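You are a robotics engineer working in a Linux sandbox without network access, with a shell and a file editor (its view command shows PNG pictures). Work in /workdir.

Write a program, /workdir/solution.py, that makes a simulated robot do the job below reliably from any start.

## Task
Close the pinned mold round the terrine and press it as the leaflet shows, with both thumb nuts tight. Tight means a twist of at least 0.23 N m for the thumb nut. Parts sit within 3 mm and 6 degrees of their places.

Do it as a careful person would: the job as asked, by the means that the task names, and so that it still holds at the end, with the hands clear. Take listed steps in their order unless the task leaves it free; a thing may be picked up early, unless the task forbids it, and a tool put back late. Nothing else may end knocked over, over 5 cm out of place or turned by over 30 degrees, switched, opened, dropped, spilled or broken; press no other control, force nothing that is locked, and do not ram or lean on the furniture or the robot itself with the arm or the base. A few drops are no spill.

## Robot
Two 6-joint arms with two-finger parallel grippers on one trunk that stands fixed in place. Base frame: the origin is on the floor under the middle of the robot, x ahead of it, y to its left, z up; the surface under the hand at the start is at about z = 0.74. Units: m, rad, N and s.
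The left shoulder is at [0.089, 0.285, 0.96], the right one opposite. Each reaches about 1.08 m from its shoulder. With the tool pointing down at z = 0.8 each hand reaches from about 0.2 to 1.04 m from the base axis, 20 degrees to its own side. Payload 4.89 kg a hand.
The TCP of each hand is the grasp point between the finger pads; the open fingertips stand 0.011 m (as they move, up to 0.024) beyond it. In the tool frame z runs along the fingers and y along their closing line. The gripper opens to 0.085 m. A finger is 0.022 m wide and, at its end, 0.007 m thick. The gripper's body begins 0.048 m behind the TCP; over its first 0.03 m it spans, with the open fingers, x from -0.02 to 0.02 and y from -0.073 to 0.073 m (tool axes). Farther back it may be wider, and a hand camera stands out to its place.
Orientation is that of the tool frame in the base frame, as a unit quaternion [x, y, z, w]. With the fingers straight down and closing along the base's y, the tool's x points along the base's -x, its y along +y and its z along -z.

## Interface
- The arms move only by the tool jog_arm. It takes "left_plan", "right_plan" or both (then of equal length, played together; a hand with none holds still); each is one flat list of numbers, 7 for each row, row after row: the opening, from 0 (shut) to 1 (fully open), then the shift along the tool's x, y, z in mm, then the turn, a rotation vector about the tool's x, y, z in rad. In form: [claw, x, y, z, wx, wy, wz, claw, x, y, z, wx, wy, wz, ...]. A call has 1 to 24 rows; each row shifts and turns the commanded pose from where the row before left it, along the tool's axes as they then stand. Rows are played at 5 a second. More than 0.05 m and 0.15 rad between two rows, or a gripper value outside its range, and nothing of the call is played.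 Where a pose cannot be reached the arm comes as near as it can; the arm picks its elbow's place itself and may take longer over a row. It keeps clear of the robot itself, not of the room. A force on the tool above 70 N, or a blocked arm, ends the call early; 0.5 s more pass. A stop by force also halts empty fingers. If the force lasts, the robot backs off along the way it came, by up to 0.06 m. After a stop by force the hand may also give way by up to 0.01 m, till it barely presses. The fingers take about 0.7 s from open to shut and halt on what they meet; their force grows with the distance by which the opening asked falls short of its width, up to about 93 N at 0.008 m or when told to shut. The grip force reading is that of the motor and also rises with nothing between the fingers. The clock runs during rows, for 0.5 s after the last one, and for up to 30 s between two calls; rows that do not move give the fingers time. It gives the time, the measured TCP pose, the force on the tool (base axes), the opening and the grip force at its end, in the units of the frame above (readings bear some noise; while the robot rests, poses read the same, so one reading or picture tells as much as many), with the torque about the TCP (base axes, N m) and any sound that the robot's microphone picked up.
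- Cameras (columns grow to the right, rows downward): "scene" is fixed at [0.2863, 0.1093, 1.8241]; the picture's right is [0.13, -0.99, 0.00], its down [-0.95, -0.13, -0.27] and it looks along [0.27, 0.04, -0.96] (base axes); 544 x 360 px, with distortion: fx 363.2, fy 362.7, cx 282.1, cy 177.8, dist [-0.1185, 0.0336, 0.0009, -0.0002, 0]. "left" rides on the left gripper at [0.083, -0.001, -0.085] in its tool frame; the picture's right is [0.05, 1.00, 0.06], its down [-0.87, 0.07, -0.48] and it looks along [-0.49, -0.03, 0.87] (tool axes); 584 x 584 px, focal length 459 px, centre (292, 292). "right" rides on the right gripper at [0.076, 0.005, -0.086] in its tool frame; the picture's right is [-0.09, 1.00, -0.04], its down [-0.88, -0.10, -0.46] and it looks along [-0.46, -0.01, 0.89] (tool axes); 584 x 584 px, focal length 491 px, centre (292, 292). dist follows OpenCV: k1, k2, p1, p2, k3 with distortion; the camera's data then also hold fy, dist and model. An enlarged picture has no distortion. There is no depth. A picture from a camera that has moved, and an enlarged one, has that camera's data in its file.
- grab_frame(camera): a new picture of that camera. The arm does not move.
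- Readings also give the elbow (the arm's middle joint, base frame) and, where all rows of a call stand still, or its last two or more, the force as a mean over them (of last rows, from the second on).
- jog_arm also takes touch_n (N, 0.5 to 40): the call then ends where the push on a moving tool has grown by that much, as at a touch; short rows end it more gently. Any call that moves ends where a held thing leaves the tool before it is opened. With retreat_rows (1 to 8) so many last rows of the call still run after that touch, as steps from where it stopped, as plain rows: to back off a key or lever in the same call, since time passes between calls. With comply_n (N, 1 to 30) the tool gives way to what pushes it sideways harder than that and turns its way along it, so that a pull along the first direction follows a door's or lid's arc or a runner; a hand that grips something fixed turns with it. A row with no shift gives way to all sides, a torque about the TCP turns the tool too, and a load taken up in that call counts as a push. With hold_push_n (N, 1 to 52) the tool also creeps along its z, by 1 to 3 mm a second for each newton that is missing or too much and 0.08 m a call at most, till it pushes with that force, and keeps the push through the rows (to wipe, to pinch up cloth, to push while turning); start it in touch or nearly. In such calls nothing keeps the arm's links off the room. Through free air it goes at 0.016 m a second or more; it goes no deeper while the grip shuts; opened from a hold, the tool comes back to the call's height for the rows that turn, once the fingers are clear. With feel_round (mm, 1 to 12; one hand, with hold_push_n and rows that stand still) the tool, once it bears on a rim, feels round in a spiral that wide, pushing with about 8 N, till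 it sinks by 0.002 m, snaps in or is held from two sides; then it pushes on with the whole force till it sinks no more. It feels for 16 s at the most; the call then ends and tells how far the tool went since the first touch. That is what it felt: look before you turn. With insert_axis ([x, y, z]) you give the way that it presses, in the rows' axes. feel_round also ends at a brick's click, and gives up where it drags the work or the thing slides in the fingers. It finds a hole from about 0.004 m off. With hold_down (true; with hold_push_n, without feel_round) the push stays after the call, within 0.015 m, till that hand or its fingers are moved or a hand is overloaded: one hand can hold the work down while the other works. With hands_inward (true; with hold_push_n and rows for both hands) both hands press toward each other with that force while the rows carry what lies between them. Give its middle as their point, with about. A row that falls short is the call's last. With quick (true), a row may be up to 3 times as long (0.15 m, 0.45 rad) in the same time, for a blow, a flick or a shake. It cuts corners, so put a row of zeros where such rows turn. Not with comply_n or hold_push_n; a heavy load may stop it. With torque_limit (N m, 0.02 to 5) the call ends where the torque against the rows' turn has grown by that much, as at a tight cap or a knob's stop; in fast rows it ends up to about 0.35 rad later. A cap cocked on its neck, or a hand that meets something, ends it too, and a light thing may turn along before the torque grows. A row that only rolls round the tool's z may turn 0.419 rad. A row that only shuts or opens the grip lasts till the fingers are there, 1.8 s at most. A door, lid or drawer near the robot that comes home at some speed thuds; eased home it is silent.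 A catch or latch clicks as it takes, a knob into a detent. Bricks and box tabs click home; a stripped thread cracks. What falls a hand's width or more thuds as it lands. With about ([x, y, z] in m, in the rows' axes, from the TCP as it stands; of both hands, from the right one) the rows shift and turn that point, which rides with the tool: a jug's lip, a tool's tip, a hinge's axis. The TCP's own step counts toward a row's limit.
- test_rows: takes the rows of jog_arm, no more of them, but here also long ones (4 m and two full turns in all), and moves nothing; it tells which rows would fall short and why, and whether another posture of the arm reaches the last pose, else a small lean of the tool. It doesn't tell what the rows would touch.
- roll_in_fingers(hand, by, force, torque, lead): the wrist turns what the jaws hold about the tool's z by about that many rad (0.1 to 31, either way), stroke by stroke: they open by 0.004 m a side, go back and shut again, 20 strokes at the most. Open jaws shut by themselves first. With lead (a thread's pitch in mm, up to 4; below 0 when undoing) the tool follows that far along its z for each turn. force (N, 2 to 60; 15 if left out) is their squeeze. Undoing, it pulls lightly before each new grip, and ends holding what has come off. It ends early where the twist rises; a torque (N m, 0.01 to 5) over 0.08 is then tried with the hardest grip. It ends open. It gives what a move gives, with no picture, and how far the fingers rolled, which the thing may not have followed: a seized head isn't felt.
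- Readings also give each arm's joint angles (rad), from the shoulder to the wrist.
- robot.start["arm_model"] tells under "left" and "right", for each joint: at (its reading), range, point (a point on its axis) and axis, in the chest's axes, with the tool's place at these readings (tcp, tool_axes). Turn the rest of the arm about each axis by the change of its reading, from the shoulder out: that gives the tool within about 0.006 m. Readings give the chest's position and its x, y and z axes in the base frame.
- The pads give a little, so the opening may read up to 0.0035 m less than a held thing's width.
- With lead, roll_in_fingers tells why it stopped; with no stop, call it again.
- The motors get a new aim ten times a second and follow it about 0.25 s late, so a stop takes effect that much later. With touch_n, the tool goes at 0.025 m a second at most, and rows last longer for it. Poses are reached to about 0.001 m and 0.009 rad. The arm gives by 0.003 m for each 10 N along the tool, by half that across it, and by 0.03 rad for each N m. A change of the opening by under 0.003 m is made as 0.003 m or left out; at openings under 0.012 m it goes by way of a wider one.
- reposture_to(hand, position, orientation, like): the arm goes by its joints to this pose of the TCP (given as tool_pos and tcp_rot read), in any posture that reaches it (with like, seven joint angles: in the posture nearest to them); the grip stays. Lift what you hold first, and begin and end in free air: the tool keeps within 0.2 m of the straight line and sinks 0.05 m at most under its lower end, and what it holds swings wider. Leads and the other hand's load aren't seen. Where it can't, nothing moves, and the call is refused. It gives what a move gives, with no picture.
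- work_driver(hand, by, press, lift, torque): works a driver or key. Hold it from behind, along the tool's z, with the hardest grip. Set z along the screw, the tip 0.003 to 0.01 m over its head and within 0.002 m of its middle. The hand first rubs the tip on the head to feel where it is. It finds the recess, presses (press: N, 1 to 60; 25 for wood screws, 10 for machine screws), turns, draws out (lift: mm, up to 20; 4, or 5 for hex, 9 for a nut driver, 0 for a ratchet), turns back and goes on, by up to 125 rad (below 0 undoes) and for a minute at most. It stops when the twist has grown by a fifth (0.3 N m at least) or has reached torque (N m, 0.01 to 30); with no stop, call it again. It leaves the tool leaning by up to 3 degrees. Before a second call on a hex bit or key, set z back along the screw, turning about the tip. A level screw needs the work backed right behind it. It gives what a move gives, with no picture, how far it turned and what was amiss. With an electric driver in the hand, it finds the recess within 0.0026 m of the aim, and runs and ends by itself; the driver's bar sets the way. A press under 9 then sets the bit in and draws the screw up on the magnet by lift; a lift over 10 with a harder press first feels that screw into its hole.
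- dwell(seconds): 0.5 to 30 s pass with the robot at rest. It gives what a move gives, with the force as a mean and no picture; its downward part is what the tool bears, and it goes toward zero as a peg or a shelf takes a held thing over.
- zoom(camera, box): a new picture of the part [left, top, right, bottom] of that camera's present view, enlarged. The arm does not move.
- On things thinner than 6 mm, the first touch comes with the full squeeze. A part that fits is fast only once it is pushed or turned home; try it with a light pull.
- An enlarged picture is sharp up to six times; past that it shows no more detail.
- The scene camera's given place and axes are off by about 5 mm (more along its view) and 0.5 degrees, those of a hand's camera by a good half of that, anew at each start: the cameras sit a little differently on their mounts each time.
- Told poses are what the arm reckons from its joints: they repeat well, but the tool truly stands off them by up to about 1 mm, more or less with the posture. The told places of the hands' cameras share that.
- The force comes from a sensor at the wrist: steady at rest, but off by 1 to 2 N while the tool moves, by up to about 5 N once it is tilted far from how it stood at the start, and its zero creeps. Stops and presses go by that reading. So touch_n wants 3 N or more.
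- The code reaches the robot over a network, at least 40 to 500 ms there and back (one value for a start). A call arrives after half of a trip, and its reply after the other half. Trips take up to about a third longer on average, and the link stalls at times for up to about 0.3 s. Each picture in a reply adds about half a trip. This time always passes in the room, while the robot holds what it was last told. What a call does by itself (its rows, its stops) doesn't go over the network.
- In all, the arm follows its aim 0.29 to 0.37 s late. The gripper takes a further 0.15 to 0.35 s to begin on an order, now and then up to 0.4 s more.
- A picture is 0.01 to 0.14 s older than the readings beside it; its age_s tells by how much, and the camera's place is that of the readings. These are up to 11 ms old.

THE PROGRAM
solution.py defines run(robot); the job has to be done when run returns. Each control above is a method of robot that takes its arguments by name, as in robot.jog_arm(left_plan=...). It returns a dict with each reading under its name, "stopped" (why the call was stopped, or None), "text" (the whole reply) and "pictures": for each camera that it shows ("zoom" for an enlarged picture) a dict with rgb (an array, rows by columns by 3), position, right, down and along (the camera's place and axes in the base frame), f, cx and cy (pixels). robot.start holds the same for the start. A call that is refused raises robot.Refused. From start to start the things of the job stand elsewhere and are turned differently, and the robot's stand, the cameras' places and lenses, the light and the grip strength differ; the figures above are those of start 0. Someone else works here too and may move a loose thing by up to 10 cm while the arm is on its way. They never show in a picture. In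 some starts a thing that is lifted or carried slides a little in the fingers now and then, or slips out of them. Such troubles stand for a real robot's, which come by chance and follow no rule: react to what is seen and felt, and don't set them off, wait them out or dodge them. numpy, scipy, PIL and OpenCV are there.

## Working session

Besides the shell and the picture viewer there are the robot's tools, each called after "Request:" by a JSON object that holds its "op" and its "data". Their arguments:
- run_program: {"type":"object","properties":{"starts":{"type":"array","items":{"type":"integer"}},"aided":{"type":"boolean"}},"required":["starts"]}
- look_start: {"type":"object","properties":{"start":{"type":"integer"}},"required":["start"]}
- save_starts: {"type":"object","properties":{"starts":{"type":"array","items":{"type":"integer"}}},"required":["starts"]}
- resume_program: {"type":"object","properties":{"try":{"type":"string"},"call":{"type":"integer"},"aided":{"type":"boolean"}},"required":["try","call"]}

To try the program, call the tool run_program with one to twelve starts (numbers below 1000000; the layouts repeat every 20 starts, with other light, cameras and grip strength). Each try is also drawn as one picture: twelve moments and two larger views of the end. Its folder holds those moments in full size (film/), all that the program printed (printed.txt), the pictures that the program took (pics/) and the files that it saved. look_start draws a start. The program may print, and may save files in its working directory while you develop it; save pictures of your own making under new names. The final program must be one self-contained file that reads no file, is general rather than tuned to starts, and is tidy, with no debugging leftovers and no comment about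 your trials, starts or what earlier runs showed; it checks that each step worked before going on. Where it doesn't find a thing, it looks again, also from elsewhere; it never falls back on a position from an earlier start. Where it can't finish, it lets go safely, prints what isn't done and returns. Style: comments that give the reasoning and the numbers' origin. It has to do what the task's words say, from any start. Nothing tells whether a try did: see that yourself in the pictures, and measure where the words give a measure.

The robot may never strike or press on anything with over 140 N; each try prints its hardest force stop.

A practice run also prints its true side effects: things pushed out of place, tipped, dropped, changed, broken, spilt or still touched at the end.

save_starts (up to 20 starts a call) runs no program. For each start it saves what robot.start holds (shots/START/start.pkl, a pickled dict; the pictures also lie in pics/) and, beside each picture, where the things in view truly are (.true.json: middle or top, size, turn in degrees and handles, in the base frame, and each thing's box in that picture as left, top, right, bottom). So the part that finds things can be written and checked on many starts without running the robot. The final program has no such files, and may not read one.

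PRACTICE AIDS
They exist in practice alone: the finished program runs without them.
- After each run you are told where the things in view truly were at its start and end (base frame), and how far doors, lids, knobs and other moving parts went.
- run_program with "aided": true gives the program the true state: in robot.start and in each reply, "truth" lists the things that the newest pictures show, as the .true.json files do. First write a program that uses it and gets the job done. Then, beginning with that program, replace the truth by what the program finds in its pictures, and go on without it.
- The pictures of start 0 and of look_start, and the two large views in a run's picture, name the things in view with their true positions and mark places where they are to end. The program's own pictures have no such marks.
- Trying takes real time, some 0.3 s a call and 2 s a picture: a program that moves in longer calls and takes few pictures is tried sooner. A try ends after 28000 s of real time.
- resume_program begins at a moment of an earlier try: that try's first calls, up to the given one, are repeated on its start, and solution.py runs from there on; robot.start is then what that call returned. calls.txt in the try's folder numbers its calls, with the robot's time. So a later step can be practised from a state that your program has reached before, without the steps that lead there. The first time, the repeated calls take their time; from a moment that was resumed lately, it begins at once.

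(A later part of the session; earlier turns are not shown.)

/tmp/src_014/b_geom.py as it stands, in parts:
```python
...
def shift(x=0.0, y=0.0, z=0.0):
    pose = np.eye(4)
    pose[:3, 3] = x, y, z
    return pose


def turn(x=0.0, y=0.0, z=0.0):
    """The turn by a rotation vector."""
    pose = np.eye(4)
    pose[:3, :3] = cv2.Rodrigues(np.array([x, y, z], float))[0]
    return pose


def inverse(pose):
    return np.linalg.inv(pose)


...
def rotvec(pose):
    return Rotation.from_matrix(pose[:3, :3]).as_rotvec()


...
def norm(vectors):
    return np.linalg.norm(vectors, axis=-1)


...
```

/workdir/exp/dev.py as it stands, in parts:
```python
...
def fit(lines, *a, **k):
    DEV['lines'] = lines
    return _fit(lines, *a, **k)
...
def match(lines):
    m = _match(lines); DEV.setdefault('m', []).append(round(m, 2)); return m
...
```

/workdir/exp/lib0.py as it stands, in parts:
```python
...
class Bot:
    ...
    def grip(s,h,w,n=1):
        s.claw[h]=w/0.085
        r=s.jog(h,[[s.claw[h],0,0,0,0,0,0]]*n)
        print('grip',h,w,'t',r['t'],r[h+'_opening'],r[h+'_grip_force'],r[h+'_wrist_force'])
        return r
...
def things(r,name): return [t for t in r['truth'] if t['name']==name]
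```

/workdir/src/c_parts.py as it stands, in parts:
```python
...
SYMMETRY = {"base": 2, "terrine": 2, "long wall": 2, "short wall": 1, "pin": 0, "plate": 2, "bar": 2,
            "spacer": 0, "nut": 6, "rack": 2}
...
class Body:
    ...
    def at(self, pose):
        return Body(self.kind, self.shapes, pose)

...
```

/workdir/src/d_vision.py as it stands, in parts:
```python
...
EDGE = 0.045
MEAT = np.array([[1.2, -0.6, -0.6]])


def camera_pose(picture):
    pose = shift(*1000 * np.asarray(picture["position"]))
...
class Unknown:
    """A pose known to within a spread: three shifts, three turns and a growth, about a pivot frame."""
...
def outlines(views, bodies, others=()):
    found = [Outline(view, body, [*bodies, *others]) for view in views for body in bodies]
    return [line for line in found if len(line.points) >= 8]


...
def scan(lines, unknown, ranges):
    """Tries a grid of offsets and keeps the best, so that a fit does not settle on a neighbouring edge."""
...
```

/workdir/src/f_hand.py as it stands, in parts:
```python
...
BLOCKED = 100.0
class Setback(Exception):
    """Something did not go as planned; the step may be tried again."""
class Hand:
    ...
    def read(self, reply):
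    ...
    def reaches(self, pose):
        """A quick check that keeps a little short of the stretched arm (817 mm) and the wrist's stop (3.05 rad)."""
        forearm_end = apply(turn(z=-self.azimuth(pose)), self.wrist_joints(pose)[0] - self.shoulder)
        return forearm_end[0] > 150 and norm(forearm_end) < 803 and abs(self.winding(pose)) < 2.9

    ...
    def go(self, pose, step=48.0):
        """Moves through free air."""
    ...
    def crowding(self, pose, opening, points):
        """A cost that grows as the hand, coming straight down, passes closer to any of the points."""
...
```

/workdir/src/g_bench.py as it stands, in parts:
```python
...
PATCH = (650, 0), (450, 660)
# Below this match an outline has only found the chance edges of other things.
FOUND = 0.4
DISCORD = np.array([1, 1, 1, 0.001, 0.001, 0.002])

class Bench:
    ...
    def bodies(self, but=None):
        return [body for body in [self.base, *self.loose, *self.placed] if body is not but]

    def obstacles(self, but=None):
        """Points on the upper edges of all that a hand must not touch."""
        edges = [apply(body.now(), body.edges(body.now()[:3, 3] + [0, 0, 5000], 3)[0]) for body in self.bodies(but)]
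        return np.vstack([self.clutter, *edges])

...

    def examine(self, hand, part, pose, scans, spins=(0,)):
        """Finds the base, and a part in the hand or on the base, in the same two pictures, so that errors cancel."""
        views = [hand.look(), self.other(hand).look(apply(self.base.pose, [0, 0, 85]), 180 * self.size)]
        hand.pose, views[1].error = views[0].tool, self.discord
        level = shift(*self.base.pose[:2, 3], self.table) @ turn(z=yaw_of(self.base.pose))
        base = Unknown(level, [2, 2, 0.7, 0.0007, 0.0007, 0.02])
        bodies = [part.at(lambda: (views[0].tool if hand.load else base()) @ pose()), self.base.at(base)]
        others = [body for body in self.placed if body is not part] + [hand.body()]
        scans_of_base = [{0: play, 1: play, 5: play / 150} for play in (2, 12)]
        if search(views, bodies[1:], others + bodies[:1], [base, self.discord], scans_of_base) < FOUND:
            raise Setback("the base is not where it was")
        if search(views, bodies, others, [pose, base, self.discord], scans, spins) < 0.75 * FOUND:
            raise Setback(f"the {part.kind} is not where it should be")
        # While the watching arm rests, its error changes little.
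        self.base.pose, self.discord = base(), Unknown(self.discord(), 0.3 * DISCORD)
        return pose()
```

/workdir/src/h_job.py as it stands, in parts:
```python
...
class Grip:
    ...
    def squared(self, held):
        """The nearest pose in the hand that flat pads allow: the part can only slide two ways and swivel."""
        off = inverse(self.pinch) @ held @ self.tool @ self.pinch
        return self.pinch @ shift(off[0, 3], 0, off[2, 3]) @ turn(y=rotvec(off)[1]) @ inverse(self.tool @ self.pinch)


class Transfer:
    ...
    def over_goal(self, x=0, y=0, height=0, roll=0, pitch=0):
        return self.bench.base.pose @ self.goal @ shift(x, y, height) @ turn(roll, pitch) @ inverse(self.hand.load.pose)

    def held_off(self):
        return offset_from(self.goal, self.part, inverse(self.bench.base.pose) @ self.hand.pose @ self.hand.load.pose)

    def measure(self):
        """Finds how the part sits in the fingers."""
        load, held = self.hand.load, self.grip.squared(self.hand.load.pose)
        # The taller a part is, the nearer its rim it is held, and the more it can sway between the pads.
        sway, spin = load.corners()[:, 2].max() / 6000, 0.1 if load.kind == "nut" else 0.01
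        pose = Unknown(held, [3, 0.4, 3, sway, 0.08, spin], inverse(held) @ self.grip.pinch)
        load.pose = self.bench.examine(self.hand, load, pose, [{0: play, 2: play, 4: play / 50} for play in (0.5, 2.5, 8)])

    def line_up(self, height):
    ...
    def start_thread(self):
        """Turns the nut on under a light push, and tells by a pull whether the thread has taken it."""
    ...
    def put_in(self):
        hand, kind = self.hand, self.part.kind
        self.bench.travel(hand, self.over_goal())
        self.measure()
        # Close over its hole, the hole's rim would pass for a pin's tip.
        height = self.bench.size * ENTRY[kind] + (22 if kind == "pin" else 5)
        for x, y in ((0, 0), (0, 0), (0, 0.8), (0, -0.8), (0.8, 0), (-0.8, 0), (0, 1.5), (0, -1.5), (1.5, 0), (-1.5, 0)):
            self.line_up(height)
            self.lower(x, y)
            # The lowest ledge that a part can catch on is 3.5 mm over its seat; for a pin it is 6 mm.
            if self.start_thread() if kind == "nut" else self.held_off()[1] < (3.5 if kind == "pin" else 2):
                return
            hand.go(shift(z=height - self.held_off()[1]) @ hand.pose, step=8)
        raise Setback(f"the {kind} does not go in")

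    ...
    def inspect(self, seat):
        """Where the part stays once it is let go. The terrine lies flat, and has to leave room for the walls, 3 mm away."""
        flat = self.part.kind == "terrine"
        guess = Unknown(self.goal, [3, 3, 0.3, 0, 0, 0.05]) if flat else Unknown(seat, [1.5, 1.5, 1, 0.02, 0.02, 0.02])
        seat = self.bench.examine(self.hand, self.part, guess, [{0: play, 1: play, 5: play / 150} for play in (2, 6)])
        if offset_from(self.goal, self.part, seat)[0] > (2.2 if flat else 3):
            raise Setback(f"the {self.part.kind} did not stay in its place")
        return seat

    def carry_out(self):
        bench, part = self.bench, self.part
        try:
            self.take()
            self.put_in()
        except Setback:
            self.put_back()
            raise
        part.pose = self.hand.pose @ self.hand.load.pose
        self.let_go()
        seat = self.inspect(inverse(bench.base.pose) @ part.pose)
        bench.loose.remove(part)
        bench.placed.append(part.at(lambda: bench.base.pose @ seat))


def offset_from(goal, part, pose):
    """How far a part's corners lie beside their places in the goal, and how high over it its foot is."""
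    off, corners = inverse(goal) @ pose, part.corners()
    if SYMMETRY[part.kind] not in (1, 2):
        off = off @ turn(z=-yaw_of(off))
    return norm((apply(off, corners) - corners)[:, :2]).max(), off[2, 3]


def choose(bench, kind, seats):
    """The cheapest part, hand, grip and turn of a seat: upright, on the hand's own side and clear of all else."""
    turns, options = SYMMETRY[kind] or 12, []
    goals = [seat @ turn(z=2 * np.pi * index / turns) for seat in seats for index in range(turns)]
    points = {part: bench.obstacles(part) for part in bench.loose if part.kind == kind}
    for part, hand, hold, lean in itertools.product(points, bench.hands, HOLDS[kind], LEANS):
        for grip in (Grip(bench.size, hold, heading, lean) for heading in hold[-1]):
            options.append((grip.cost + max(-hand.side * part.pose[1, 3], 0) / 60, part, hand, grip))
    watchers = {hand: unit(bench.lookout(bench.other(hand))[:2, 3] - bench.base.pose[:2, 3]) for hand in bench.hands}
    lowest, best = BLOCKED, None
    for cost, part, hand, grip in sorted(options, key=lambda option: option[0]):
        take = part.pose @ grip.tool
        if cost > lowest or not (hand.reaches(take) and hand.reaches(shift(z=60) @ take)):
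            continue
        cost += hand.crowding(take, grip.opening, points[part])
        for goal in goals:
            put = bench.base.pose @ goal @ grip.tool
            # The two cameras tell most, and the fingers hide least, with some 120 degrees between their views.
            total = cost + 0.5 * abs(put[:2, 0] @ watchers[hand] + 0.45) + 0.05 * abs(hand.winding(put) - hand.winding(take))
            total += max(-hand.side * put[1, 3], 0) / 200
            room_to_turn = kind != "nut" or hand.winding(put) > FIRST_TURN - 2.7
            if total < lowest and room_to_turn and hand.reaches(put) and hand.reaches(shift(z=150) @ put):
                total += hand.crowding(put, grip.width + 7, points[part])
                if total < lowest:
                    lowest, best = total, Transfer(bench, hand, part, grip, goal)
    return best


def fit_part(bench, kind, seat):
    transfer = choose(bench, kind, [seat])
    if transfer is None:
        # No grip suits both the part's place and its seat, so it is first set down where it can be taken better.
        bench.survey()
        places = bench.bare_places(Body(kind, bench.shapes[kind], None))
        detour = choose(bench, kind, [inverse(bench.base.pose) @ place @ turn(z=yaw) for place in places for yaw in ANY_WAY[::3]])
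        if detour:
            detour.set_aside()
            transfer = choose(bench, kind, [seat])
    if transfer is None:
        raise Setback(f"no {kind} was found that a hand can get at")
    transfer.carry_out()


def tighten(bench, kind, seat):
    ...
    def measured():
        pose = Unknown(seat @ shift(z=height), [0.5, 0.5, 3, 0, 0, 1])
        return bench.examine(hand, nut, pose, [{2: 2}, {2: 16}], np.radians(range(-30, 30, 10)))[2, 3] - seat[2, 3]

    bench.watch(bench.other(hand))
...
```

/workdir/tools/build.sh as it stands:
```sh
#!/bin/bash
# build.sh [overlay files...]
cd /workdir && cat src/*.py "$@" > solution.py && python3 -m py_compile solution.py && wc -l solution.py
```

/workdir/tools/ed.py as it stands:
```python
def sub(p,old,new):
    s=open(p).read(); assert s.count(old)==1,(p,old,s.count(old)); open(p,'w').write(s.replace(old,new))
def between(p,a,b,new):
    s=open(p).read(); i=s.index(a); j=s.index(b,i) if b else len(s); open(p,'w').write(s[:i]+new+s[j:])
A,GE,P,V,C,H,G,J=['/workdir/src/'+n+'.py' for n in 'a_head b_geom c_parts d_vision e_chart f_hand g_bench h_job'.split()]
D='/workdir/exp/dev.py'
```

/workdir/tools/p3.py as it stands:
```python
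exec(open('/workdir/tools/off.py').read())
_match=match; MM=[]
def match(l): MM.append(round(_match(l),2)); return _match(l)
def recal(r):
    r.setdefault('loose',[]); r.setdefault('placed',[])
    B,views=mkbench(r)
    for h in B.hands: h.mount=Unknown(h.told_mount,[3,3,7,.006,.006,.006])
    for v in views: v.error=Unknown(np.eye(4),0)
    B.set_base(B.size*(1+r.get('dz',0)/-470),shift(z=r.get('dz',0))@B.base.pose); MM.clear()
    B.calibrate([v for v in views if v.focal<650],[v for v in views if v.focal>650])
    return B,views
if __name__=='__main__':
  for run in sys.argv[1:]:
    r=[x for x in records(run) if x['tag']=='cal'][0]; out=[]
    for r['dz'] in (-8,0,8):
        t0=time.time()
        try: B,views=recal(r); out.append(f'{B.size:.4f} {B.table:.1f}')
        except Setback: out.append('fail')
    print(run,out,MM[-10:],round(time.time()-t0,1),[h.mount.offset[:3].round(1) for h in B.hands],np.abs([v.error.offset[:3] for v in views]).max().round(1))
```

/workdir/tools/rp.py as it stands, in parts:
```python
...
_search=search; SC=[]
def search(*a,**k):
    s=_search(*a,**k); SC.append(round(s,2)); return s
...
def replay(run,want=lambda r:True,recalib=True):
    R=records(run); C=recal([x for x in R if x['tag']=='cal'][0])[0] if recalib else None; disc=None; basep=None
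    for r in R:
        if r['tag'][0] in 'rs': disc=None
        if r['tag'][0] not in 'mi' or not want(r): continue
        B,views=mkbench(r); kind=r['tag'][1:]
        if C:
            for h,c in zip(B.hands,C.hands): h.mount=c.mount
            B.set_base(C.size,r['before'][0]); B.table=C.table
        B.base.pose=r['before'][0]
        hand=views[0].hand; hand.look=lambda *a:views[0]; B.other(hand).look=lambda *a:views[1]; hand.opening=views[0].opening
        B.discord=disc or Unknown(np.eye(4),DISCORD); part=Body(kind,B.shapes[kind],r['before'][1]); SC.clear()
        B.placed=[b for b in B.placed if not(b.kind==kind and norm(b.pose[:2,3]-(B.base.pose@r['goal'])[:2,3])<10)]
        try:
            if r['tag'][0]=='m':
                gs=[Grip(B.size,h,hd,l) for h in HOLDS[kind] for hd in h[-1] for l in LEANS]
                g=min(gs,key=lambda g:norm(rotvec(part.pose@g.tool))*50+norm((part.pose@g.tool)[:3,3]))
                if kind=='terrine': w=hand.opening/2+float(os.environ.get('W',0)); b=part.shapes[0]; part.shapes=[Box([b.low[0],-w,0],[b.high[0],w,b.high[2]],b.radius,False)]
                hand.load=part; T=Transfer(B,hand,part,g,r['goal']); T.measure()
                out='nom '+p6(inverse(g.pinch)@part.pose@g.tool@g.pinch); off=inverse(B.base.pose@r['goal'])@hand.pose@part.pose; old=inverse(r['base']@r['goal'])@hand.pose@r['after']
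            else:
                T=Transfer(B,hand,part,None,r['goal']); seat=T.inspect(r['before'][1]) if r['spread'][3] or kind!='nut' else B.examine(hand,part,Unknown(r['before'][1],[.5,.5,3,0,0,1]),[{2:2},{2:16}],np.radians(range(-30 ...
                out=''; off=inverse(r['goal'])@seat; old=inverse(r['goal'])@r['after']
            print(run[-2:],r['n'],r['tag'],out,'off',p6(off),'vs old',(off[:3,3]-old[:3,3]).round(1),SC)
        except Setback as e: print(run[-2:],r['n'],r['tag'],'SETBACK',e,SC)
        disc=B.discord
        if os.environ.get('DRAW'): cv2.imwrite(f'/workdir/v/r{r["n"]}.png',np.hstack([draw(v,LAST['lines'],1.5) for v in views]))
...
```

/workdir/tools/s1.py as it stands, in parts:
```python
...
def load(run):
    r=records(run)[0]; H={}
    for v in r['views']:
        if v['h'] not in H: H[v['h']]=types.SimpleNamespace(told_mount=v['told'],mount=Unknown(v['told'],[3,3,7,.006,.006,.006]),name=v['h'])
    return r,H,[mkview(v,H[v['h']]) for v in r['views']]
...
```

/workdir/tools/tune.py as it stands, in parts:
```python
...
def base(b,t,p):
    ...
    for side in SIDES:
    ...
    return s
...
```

```bash
cd /workdir && cat > /tmp/e.py <<'EOF'
exec(open('/workdir/tools/ed.py').read())
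between(V,'def search(',None,'''def search(views, bodies, others, unknowns, scans, turns=()):
    """Fits the first body and its unknown after each of ever wider scans, keeps the best fit and gives its match.

    While no fit is beyond doubt, it starts over with the unknown turned by the next of the given rotation vectors.
    """
    starts, results = [unknown.offset for unknown in unknowns], []
    for turned in [(0, 0, 0), *turns]:
        for rank, ranges in enumerate(scans):
            for unknown, start in zip(unknowns, starts):
                unknown.offset = start.copy()
            unknowns[0].offset[3:6] += turned
            scan(outlines(views, bodies[:1], bodies[1:] + others), unknowns[0], ranges)
            lines = outlines(views, bodies, others)
            fit(lines, unknowns)
            # A wider scan has more chance edges to pick from, so it has to do clearly better.
            score = match([line for line in lines if line.body is bodies[0]]) - 0.025 * rank
            results.append((score, [unknown.offset for unknown in unknowns]))
        score, offsets = max(results, key=lambda result: result[0])
        if score > SURE:
            break
    for unknown, offset in zip(unknowns, offsets):
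        unknown.offset = offset
    return score
''')
sub(G,'''# Below this match an outline has only found the chance edges of other things.
FOUND = 0.4
''','')
sub(V,'''MEAT = np.array([[1.2, -0.6, -0.6]])
''','''MEAT = np.array([[1.2, -0.6, -0.6]])
# Below the first match an outline has only found the chance edges of other things; the second leaves no doubt.
FOUND, SURE = 0.4, 0.55
''')
sub(G,'scans, spins=(0,)):','scans, turns=()):')
sub(G,'scans, spins) <','scans, turns) <')
sub(J,'''        load.pose = self.bench.examine(self.hand, load, pose, [{0: play, 2: play, 4: play / 50} for play in (0.5, 2.5, 8)])
''','''        scans = [{0: play, 2: play, 4: play / 50} for play in (0.5, 2.5, 8)]
        load.pose = bench.examine(hand, load, pose, scans, [(0, swivel, 0) for swivel in (0.25, -0.25, 0.5, -0.5)])
        # A part that has swivelled makes the hand lean over the seat, where there may be no room for that.
        put = self.over_goal()
        if norm(rotvec(load.pose @ self.grip.tool)) > 0.15:
            if not hand.reaches(put) or hand.crowding(put, hand.opening, bench.obstacles(self.part)) >= BLOCKED:
                raise Setback(f"the {load.kind} has swivelled too far in the fingers")
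''')
sub(J,'''        load, held = self.hand.load, self.grip.squared(self.hand.load.pose)
''','''        bench, hand, load = self.bench, self.hand, self.hand.load
        held = self.grip.squared(load.pose)
''')
sub(J,'''np.radians(range(-30, 30, 10)))[2, 3] - seat[2, 3]''','''spins)[2, 3] - seat[2, 3]''')
sub(J,'''        pose = Unknown(seat @ shift(z=height), [0.5, 0.5, 3, 0, 0, 1])
''','''        pose = Unknown(seat @ shift(z=height), [0.5, 0.5, 3, 0, 0, 1])
        spins = [(0, 0, spin) for spin in np.radians([20, -20, 10, -10, 30])]
''')
sub(J,'''            # The lowest ledge that a part can catch on is 3.5 mm over its seat; for a pin it is 6 mm.
            if self.start_thread() if kind == "nut" else self.held_off()[1] < (3.5 if kind == "pin" else 2):
''','''            # The lowest ledge that a part can catch on is 3.5 mm over its seat; for a pin it is 6 mm, and a stud has none.
            if self.start_thread() if kind == "nut" else self.held_off()[1] < {"pin": 3.5, "spacer": 6}.get(kind, 2):
''')
sub(J,'''        seat = self.inspect(inverse(bench.base.pose) @ part.pose)
        bench.loose.remove(part)
        bench.placed.append(part.at(lambda: bench.base.pose @ seat))
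''','''        bench.count_placed(part, self.inspect(inverse(bench.base.pose) @ part.pose))
''')
sub(J,'''        """Where the part stays once it is let go. The terrine lies flat, and has to leave room for the walls, 3 mm away."""
''','''        """Where the part stays once it is let go. The terrine surely lies flat."""
''')
sub(J,'''        if offset_from(self.goal, self.part, seat)[0] > (2.2 if flat else 3):
''','''        if not sits_in(self.goal, self.part, seat):
''')
sub(J,'''def choose(bench, kind, seats):
    """The cheapest part, hand, grip and turn of a seat: upright, on the hand's own side and clear of all else."""
    turns, options = SYMMETRY[kind] or 12, []
    goals = [seat @ turn(z=2 * np.pi * index / turns) for seat in seats for index in range(turns)]
''','''def alike(kind, seat):
    """The poses in which a part fills a seat equally well."""
    turns = SYMMETRY[kind] or 12
    return [seat @ turn(z=2 * np.pi * index / turns) for index in range(turns)]


def sits_in(seat, part, pose):
    """The task allows 3 mm. The terrine gets less, since the walls come down 3 mm from it."""
    beside, above = min(offset_from(goal, part, pose) for goal in alike(part.kind, seat))
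    return beside < (2.2 if part.kind == "terrine" else 3) and above < 3


def choose(bench, kind, seats):
    """The cheapest part, hand, grip and turn of a seat: upright, on the hand's own side and clear of all else."""
    goals, options = [goal for seat in seats for goal in alike(kind, seat)], []
''')
sub(J,'''def fit_part(bench, kind, seat):
    transfer = choose''','''def fit_part(bench, kind, seat):
    # After a setback the part may prove to be in its seat after all.
    for part in bench.loose:
        if part.kind == kind and sits_in(bench.base.pose @ seat, part, part.pose):
            bench.count_placed(part, inverse(bench.base.pose) @ part.pose)
            return
    transfer = choose''')
sub(G,'''    def obstacles(self, but=None):''','''    def count_placed(self, part, seat):
        self.loose.remove(part)
        self.placed.append(part.at(lambda: self.base.pose @ seat))

    def obstacles(self, but=None):''')
sub('/workdir/tools/rp.py',"np.radians(range(-30,30,10))","[(0,0,s) for s in np.radians([20,-20,10,-10,30])]")
EOF
python3 /tmp/e.py; tools/build.sh exp/dev.py; python3 tools/rp.py 'mterrine' 015_start46; python3 tools/rp.py '^i' 015_start46 015_start48 | cut -c1-110
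```

```text
1460 solution.py
46 79 mterrine SETBACK the terrine is not where it should be [0.72, 0.18]
46 149 mterrine nom [-0.2 0.2 -0.4] [ 0 -12 -1] off [ 1.6 0.5 151.7] [ 4 -10 4] vs old [-0.  0. -0.] [0.73, 0.63]
46 153 mterrine nom [-0.2 0.2 -0. ] [ 1 -9 -1] off [-0.5 -0.3 3.2] [-8 0 -4] vs old [ 0. -0.  0.] [0.7, 0.78]
46 158 iterrine  off [ 0.7 -0.1 0.3] [ 0 0 -5] vs old [ 0. -0.  0.] [0.73, 0.77]
46 183 ilong wall  off [-0.2 -0.4 -0.6] [ 4 -1 0] vs old [-0.   0.  -0.1] [0.7, 0.72]
46 207 ilong wall  off [ 0.1 -0.3 -1. ] [-8 1 0] vs old [-0.1  0.   0.1] [0.71, 0.67]
46 229 ishort wall  off [ 0.6 0.1 -0.4] [ 1 -11 3] vs old [ 0.  0. -0.] [0.71, 0.58]
46 251 ishort wall  off [ 0.8 0.8 -0.1] [ 1 -8 4] vs old [ 0. -0.  0.] [0.71, 0.56]
46 272 ipin  off [-0.4 -0.3 -0.6] [-5 5 -2] vs old [-0.1  0.1 -0. ] [0.68, 0.73]
46 294 ipin  off [ 0. 0.4 -0.5] [ 4 -3 4] vs old [ 0.  0. -0.] [0.7, 0.84]
46 319 ipin  off [1.1 0.4 0. ] [-5 -1 -2] vs old [-0. -0.  0.] [0.72, 0.74]
46 342 ipin  off [ 0.5 -0.3 0.6] [-3 -1 1] vs old [-0.  -0.   0.1] [0.73, 0.69]
46 425 iplate  off [ 1.3 -0.3 -1. ] [ 2 -1 -3] vs old [ 0.8 -0.   0. ] [0.73, 0.73]
46 446 ibar  off [ 0.4 0.4 -0.2] [22 0 -3] vs old [0.1 0.  0.2] [0.7, 0.84]
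46 469 ispacer  off [-0.5 -0.2 -0.3] [6 1 2] vs old [0.  0.  0.1] [0.7, 0.83]
46 492 ispacer  off [ 0.4 0.2 -0.2] [-7 -1 2] vs old [ 0.   0.1 -0.1] [0.66, 0.76]
46 519 inut SETBACK the nut did not stay in its place [0.7, 0.72]
46 545 inut SETBACK the nut did not stay in its place [0.67, 0.8]
46 550 inut  off [-0.2 -0.2 4.4] [ 0 0 231] vs old [-0.1  0.1 -0.5] [0.7, 0.76]
46 555 inut  off [-0.1 0.2 1.1] [ 0 0 396] vs old [-0.   0.  -0.1] [0.67, 0.67]
46 563 inut  off [-0.2 -0.4 -1.5] [ 0 0 54] vs old [-0.  -0.  -0.3] [0.68, 0.71]
46 568 inut  off [ 0.1 -0. 5. ] [ 0 0 248] vs old [0.1 0.1 0.2] [0.69, 0.78]
46 573 inut  off [ 0.2 -0.1 1.3] [ 0 0 -99] vs old [-0.   0.  -0.2] [0.67, 0.76]
46 580 inut  off [ 0.4 0.3 -1.1] [ 0 0 -361] vs old [-0.   0.1  0. ] [0.7, 0.66]
48 87 iterrine  off [-0.3 -0.2 0.1] [0 0 2] vs old [ 0.  0. -0.] [0.8, 0.79]
48 112 ilong wall  off [ 0.3 0.5 -0.1] [12 -3 -4] vs old [-0.  0. -0.] [0.78, 0.71]
48 133 ilong wall  off [-0.4 1. -1. ] [12 3 4] vs old [-0. -0. -0.] [0.77, 0.72]
48 155 ishort wall  off [0.1 0.5 0.3] [4 0 5] vs old [-0.1  0.   0. ] [0.73, 0.65]
48 179 ishort wall  off [ 0.1 -0.4 0.6] [ 1 2 -5] vs old [ 0.  -0.  -0.1] [0.75, 0.66]
48 203 ipin  off [ 0.7 -0.9 0.3] [-5 -4 -1] vs old [ 0.  0. -0.] [0.78, 0.79]
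48 228 ipin  off [-0.4 -0.3 0.5] [-8 2 1] vs old [ 0.  0. -0.] [0.79, 0.73]
48 250 ipin  off [1.3 0.7 0.1] [ 6 -1 7] vs old [-0. -0.  0.] [0.79, 0.86]
48 270 ipin  off [ 0.9 -0.2 0.4] [ 3 -1 1] vs old [-0. -0. -0.] [0.77, 0.83]
48 290 iplate  off [-0.4 0.1 -0.6] [-3 -5 -2] vs old [-0.1  0.  -0.1] [0.79, 0.82]
48 312 ibar  off [ 0.4 -0.5 0.2] [-18 1 -5] vs old [ 0. -0. -0.] [0.78, 0.88]
48 466 ispacer  off [-0.9 0. -1.3] [2 3 3] vs old [-0.  -0.   0.2] [0.67, 0.83]
48 487 ispacer  off [-0.2 -0.3 -1.2] [ 2 -3 4] vs old [-0.1 -0.  -0. ] [0.68, 0.82]
48 578 inut SETBACK the nut did not stay in its place [0.67, 0.79]
48 605 inut SETBACK the nut did not stay in its place [0.69, 0.82]
48 608 inut  off [-0.2 0.1 7. ] [ 0 0 205] vs old [ 0.2  0.2 -0.1] [0.68, 0.71]
48 613 inut  off [ 0.3 -0.2 3.1] [ 0 0 88] vs old [-0.2 -0.1 -0.5] [0.7, 0.73]
48 621 inut  off [ 0.5 -0.3 -0.7] [ 0 0 -60] vs old [ 0.1 -0.1 -0.3] [0.71, 0.69]
48 629 inut  off [ 0. 0.1 -1.9] [ 0 0 89] vs old [-0.   0.1  0. ] [0.7, 0.81]
48 634 inut  off [-0. -0.3 8.2] [ 0 0 215] vs old [-0.6 -0.4  2. ] [0.78, 0.69]
48 639 inut  off [-0.1 -0.3 2.2] [ 0 0 86] vs old [-0.   0.   0.3] [0.76, 0.56]
48 646 inut  off [-0.2 -0.3 -2. ] [ 0 0 -66] vs old [-0.  -0.1 -0.1] [0.76, 0.64]
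48 653 inut  off [ 0.9 0. -2.8] [ 0 0 -276] vs old [ 0.3 -0.1 -1.6] [0.74, 0.7]
```

```bash
cd /workdir && cat > /tmp/e.py <<'EOF'
exec(open('/workdir/tools/ed.py').read())
sub(J,'''    """The task allows 3 mm. The terrine gets less, since the walls come down 3 mm from it."""
''','''    """The task allows 3 mm. The terrine gets less, since the walls come down 3 mm from it; a nut is run down later."""
''')
sub(J,''' and above < 3
''',''' and (above < 3 or part.kind == "nut")
''')
EOF
python3 /tmp/e.py; tools/build.sh exp/dev.py; DRAW=1 python3 tools/rp.py 'mterrine#79' 015_start46
```

```text
1460 solution.py
46 79 mterrine SETBACK the terrine is not where it should be [0.72, 0.18]
```

View /workdir/v/r79.png

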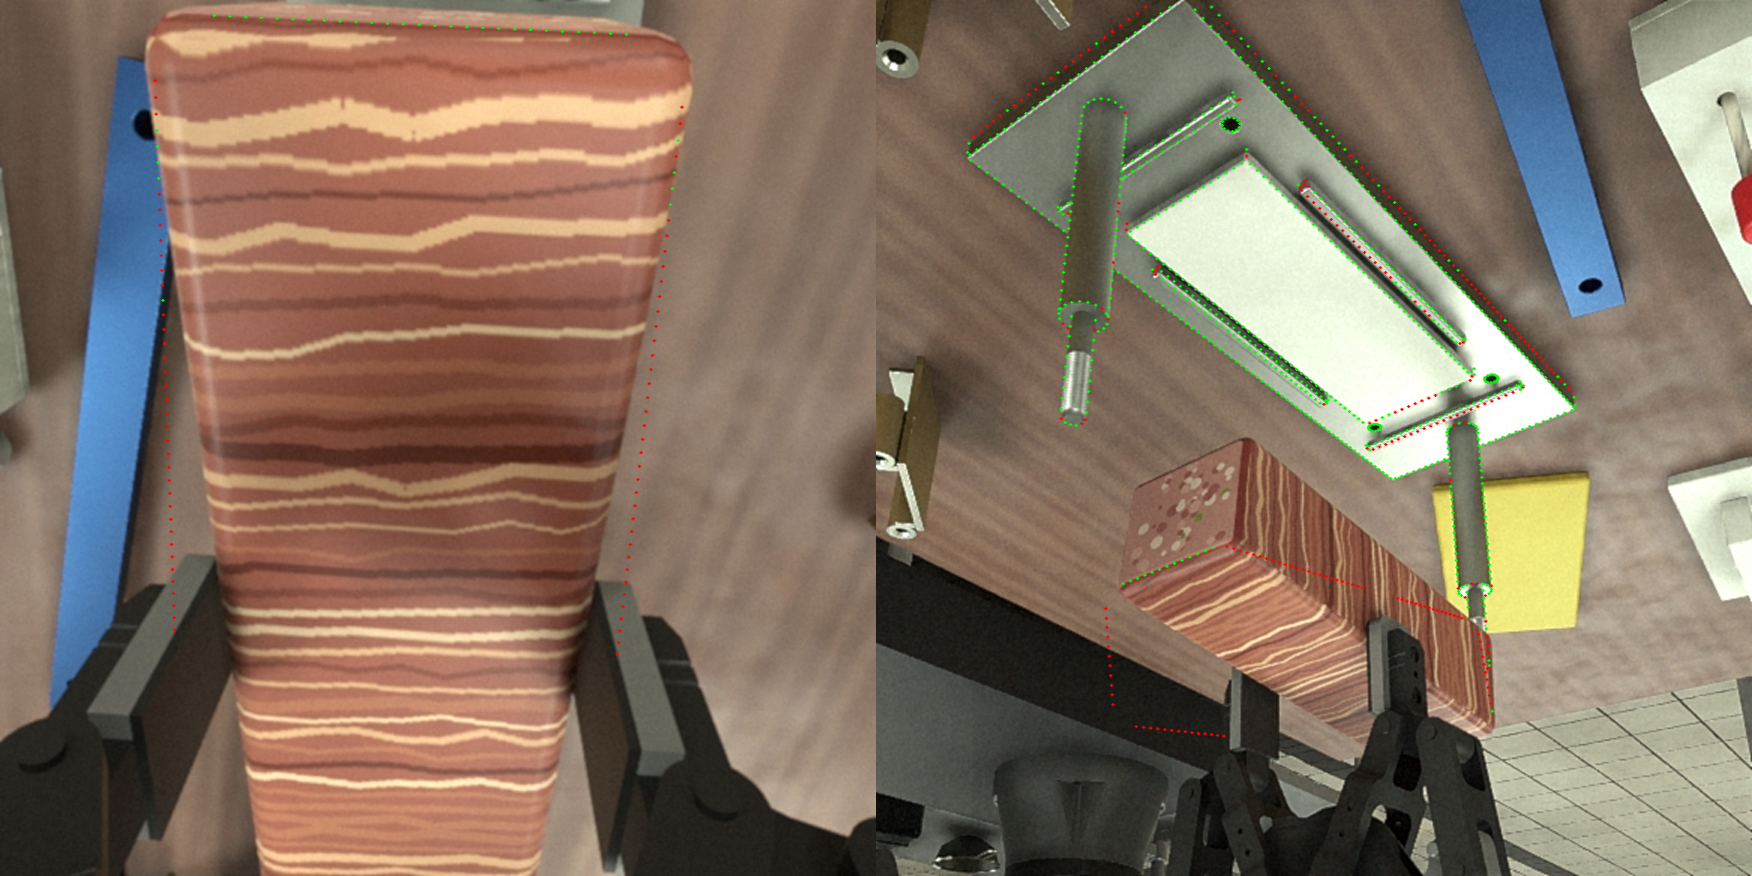

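```bash
cd /workdir && cat > /tmp/t.py <<'EOF'
import sys; sys.argv=['x']
exec(open('/workdir/tools/rp.py').read())
def search(views,bodies,others,unknowns,scans,turns=()):
    if bodies[0].kind=='terrine':
        u=unknowns[0]; st=[x.offset.copy() for x in unknowns]; out=[]
        for sw in np.arange(-0.5,0.51,0.1):
            for x,s in zip(unknowns,st): x.offset=s.copy()
            u.offset[4]=sw
            s=_search(views,bodies,others,unknowns,[{0:8,2:8,4:.08},{0:16,2:16,4:.08}])
            print(round(sw,2),round(s,2),u.offset.round(3))
        for x,s in zip(unknowns,st): x.offset=s.copy()
    return _search(views,bodies,others,unknowns,scans,turns)
replay('015_start46',lambda r:r['n']==79,False)
EOF
python3 /tmp/t.py
```

```text
-0.5 0.13 [ 3.95  0.11 -1.98 -0.   -0.4  -0.01  0.  ]
-0.4 0.16 [ 1.24  0.19 -4.32 -0.   -0.28 -0.01  0.  ]
-0.3 0.21 [ 0.86  0.08  3.02 -0.   -0.21 -0.01  0.  ]
-0.2 0.21 [ 0.69  0.24  2.14 -0.   -0.2  -0.01  0.  ]
-0.1 0.18 [ 1.81 -0.26 14.46  0.   -0.03 -0.    0.  ]
-0.0 0.23 [ 0.91  0.    6.    0.    0.04 -0.01  0.  ]
0.1 0.18 [ 2.02  0.02  5.67  0.    0.04 -0.    0.  ]
0.2 0.11 [ 1.15 -0.07  2.19 -0.    0.12 -0.01  0.  ]
0.3 0.1 [ 2.19  0.05 14.61 -0.    0.28  0.01  0.  ]
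0.4 0.12 [ 1.74 -0.01 13.59  0.    0.3   0.    0.  ]
0.5 0.08 [-1.3  -0.07  9.48  0.    0.39 -0.    0.  ]
46 79 mterrine SETBACK the terrine is not where it should be []
```

```bash
cd /workdir && cat > /tmp/t.py <<'EOF'
import sys; sys.argv=['x']
exec(open('/workdir/tools/rp.py').read())
def search(views,bodies,others,unknowns,scans,turns=()):
    if bodies[0].kind=='terrine':
        u=unknowns[0]; st=[x.offset.copy() for x in unknowns]; out=[]
        for sw,dx,dz in itertools.product(np.arange(-0.6,0.61,0.15),(-30,-15,0,15,30),(0,15)):
            for x,s in zip(unknowns,st): x.offset=s.copy()
            u.offset[[0,2,4]]=dx,dz,sw; u.spread[[0,2,4]]=20,20,.5
            s=_search(views,bodies[:1],others+bodies[1:],unknowns[:1],[{0:8,2:8,4:.08}])
            out.append((round(s,2),u.offset.round(3).tolist()))
        for o in sorted(out)[::-1][:6]: print(o)
        u.offset=np.array(max(out)[1]); return _search(views,bodies,others,unknowns,scans[:1])
    return _search(views,bodies,others,unknowns,scans,turns)
os.environ['DRAW']='1'
replay('015_start46',lambda r:r['n']==79,False)
EOF
python3 /tmp/t.py
```

```text
(0.65, [4.245, 0.037, 23.448, -0.001, 0.116, -0.002, 0.0])
(0.64, [4.013, -0.003, 23.434, -0.001, 0.11, -0.0, 0.0])
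(0.54, [3.608, -0.058, 23.268, 0.0, 0.113, -0.001, 0.0])
(0.46, [2.172, -0.2, 23.084, 0.002, 0.091, 0.005, 0.0])
(0.41, [5.157, 0.052, 23.447, -0.001, 0.134, -0.007, 0.0])
(0.22, [25.198, -0.04, 21.11, -0.001, 0.108, 0.002, 0.0])
46 79 mterrine nom [ 3.1 0.1 23.1] [ -3 114 -2] off [ -6.2 -0.7 126.8] [ 6 115 9] vs old [-10.6  -1.  -18.5] []
```

```bash
cd /workdir && cat > /tmp/e.py <<'EOF'
exec(open('/workdir/tools/ed.py').read())
sub(V,'scans, turns=()):','scans, jumps=()):')
sub(V,'''    While no fit is beyond doubt, it starts over with the unknown turned by the next of the given rotation vectors.
''','''    While no fit is beyond doubt, it starts over after the next jump. Scans and jumps name the unknown's numbers by index.
''')
sub(V,'for turned in [(0, 0, 0), *turns]:','for jump in [{}, *jumps]:')
sub(V,'unknowns[0].offset[3:6] += turned','unknowns[0].offset[list(jump)] += list(jump.values())')
sub(G,'scans, turns=()):','scans, jumps=()):')
sub(G,'scans, turns) <','scans, jumps) <')
sub(J,'''        load.pose = bench.examine(hand, load, pose, scans, [(0, swivel, 0) for swivel in (0.25, -0.25, 0.5, -0.5)])
''','''        slides = [{2: down, 4: swivel} for swivel in (0, 0.2, -0.2) for down in (0, 12, 24) if down or swivel]
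        load.pose = bench.examine(hand, load, pose, scans, slides)
''')
sub(J,'spins = [(0, 0, spin) for','spins = [{5: spin} for')
sub('/workdir/tools/rp.py',"[(0,0,s) for","[{5:s} for")
EOF
python3 /tmp/e.py; tools/build.sh exp/dev.py; python3 tools/rp.py 'mterrine' 015_start46
```

```text
1461 solution.py
46 79 mterrine nom [ 2.5 0. 22.8] [ -3 109 -3] off [ -5.7 -0.9 126.9] [ 6 110 9] vs old [-10.   -1.2 -18.4] [0.72, 0.64]
46 149 mterrine nom [-0.2 0.2 -0.4] [ 0 -12 -1] off [ 1.6 0.5 151.7] [ 4 -10 4] vs old [-0.  0. -0.] [0.73, 0.63]
46 153 mterrine nom [-0.2 0.2 -0. ] [ 1 -9 -1] off [-0.5 -0.3 3.2] [-8 0 -4] vs old [ 0. -0.  0.] [0.7, 0.78]
```

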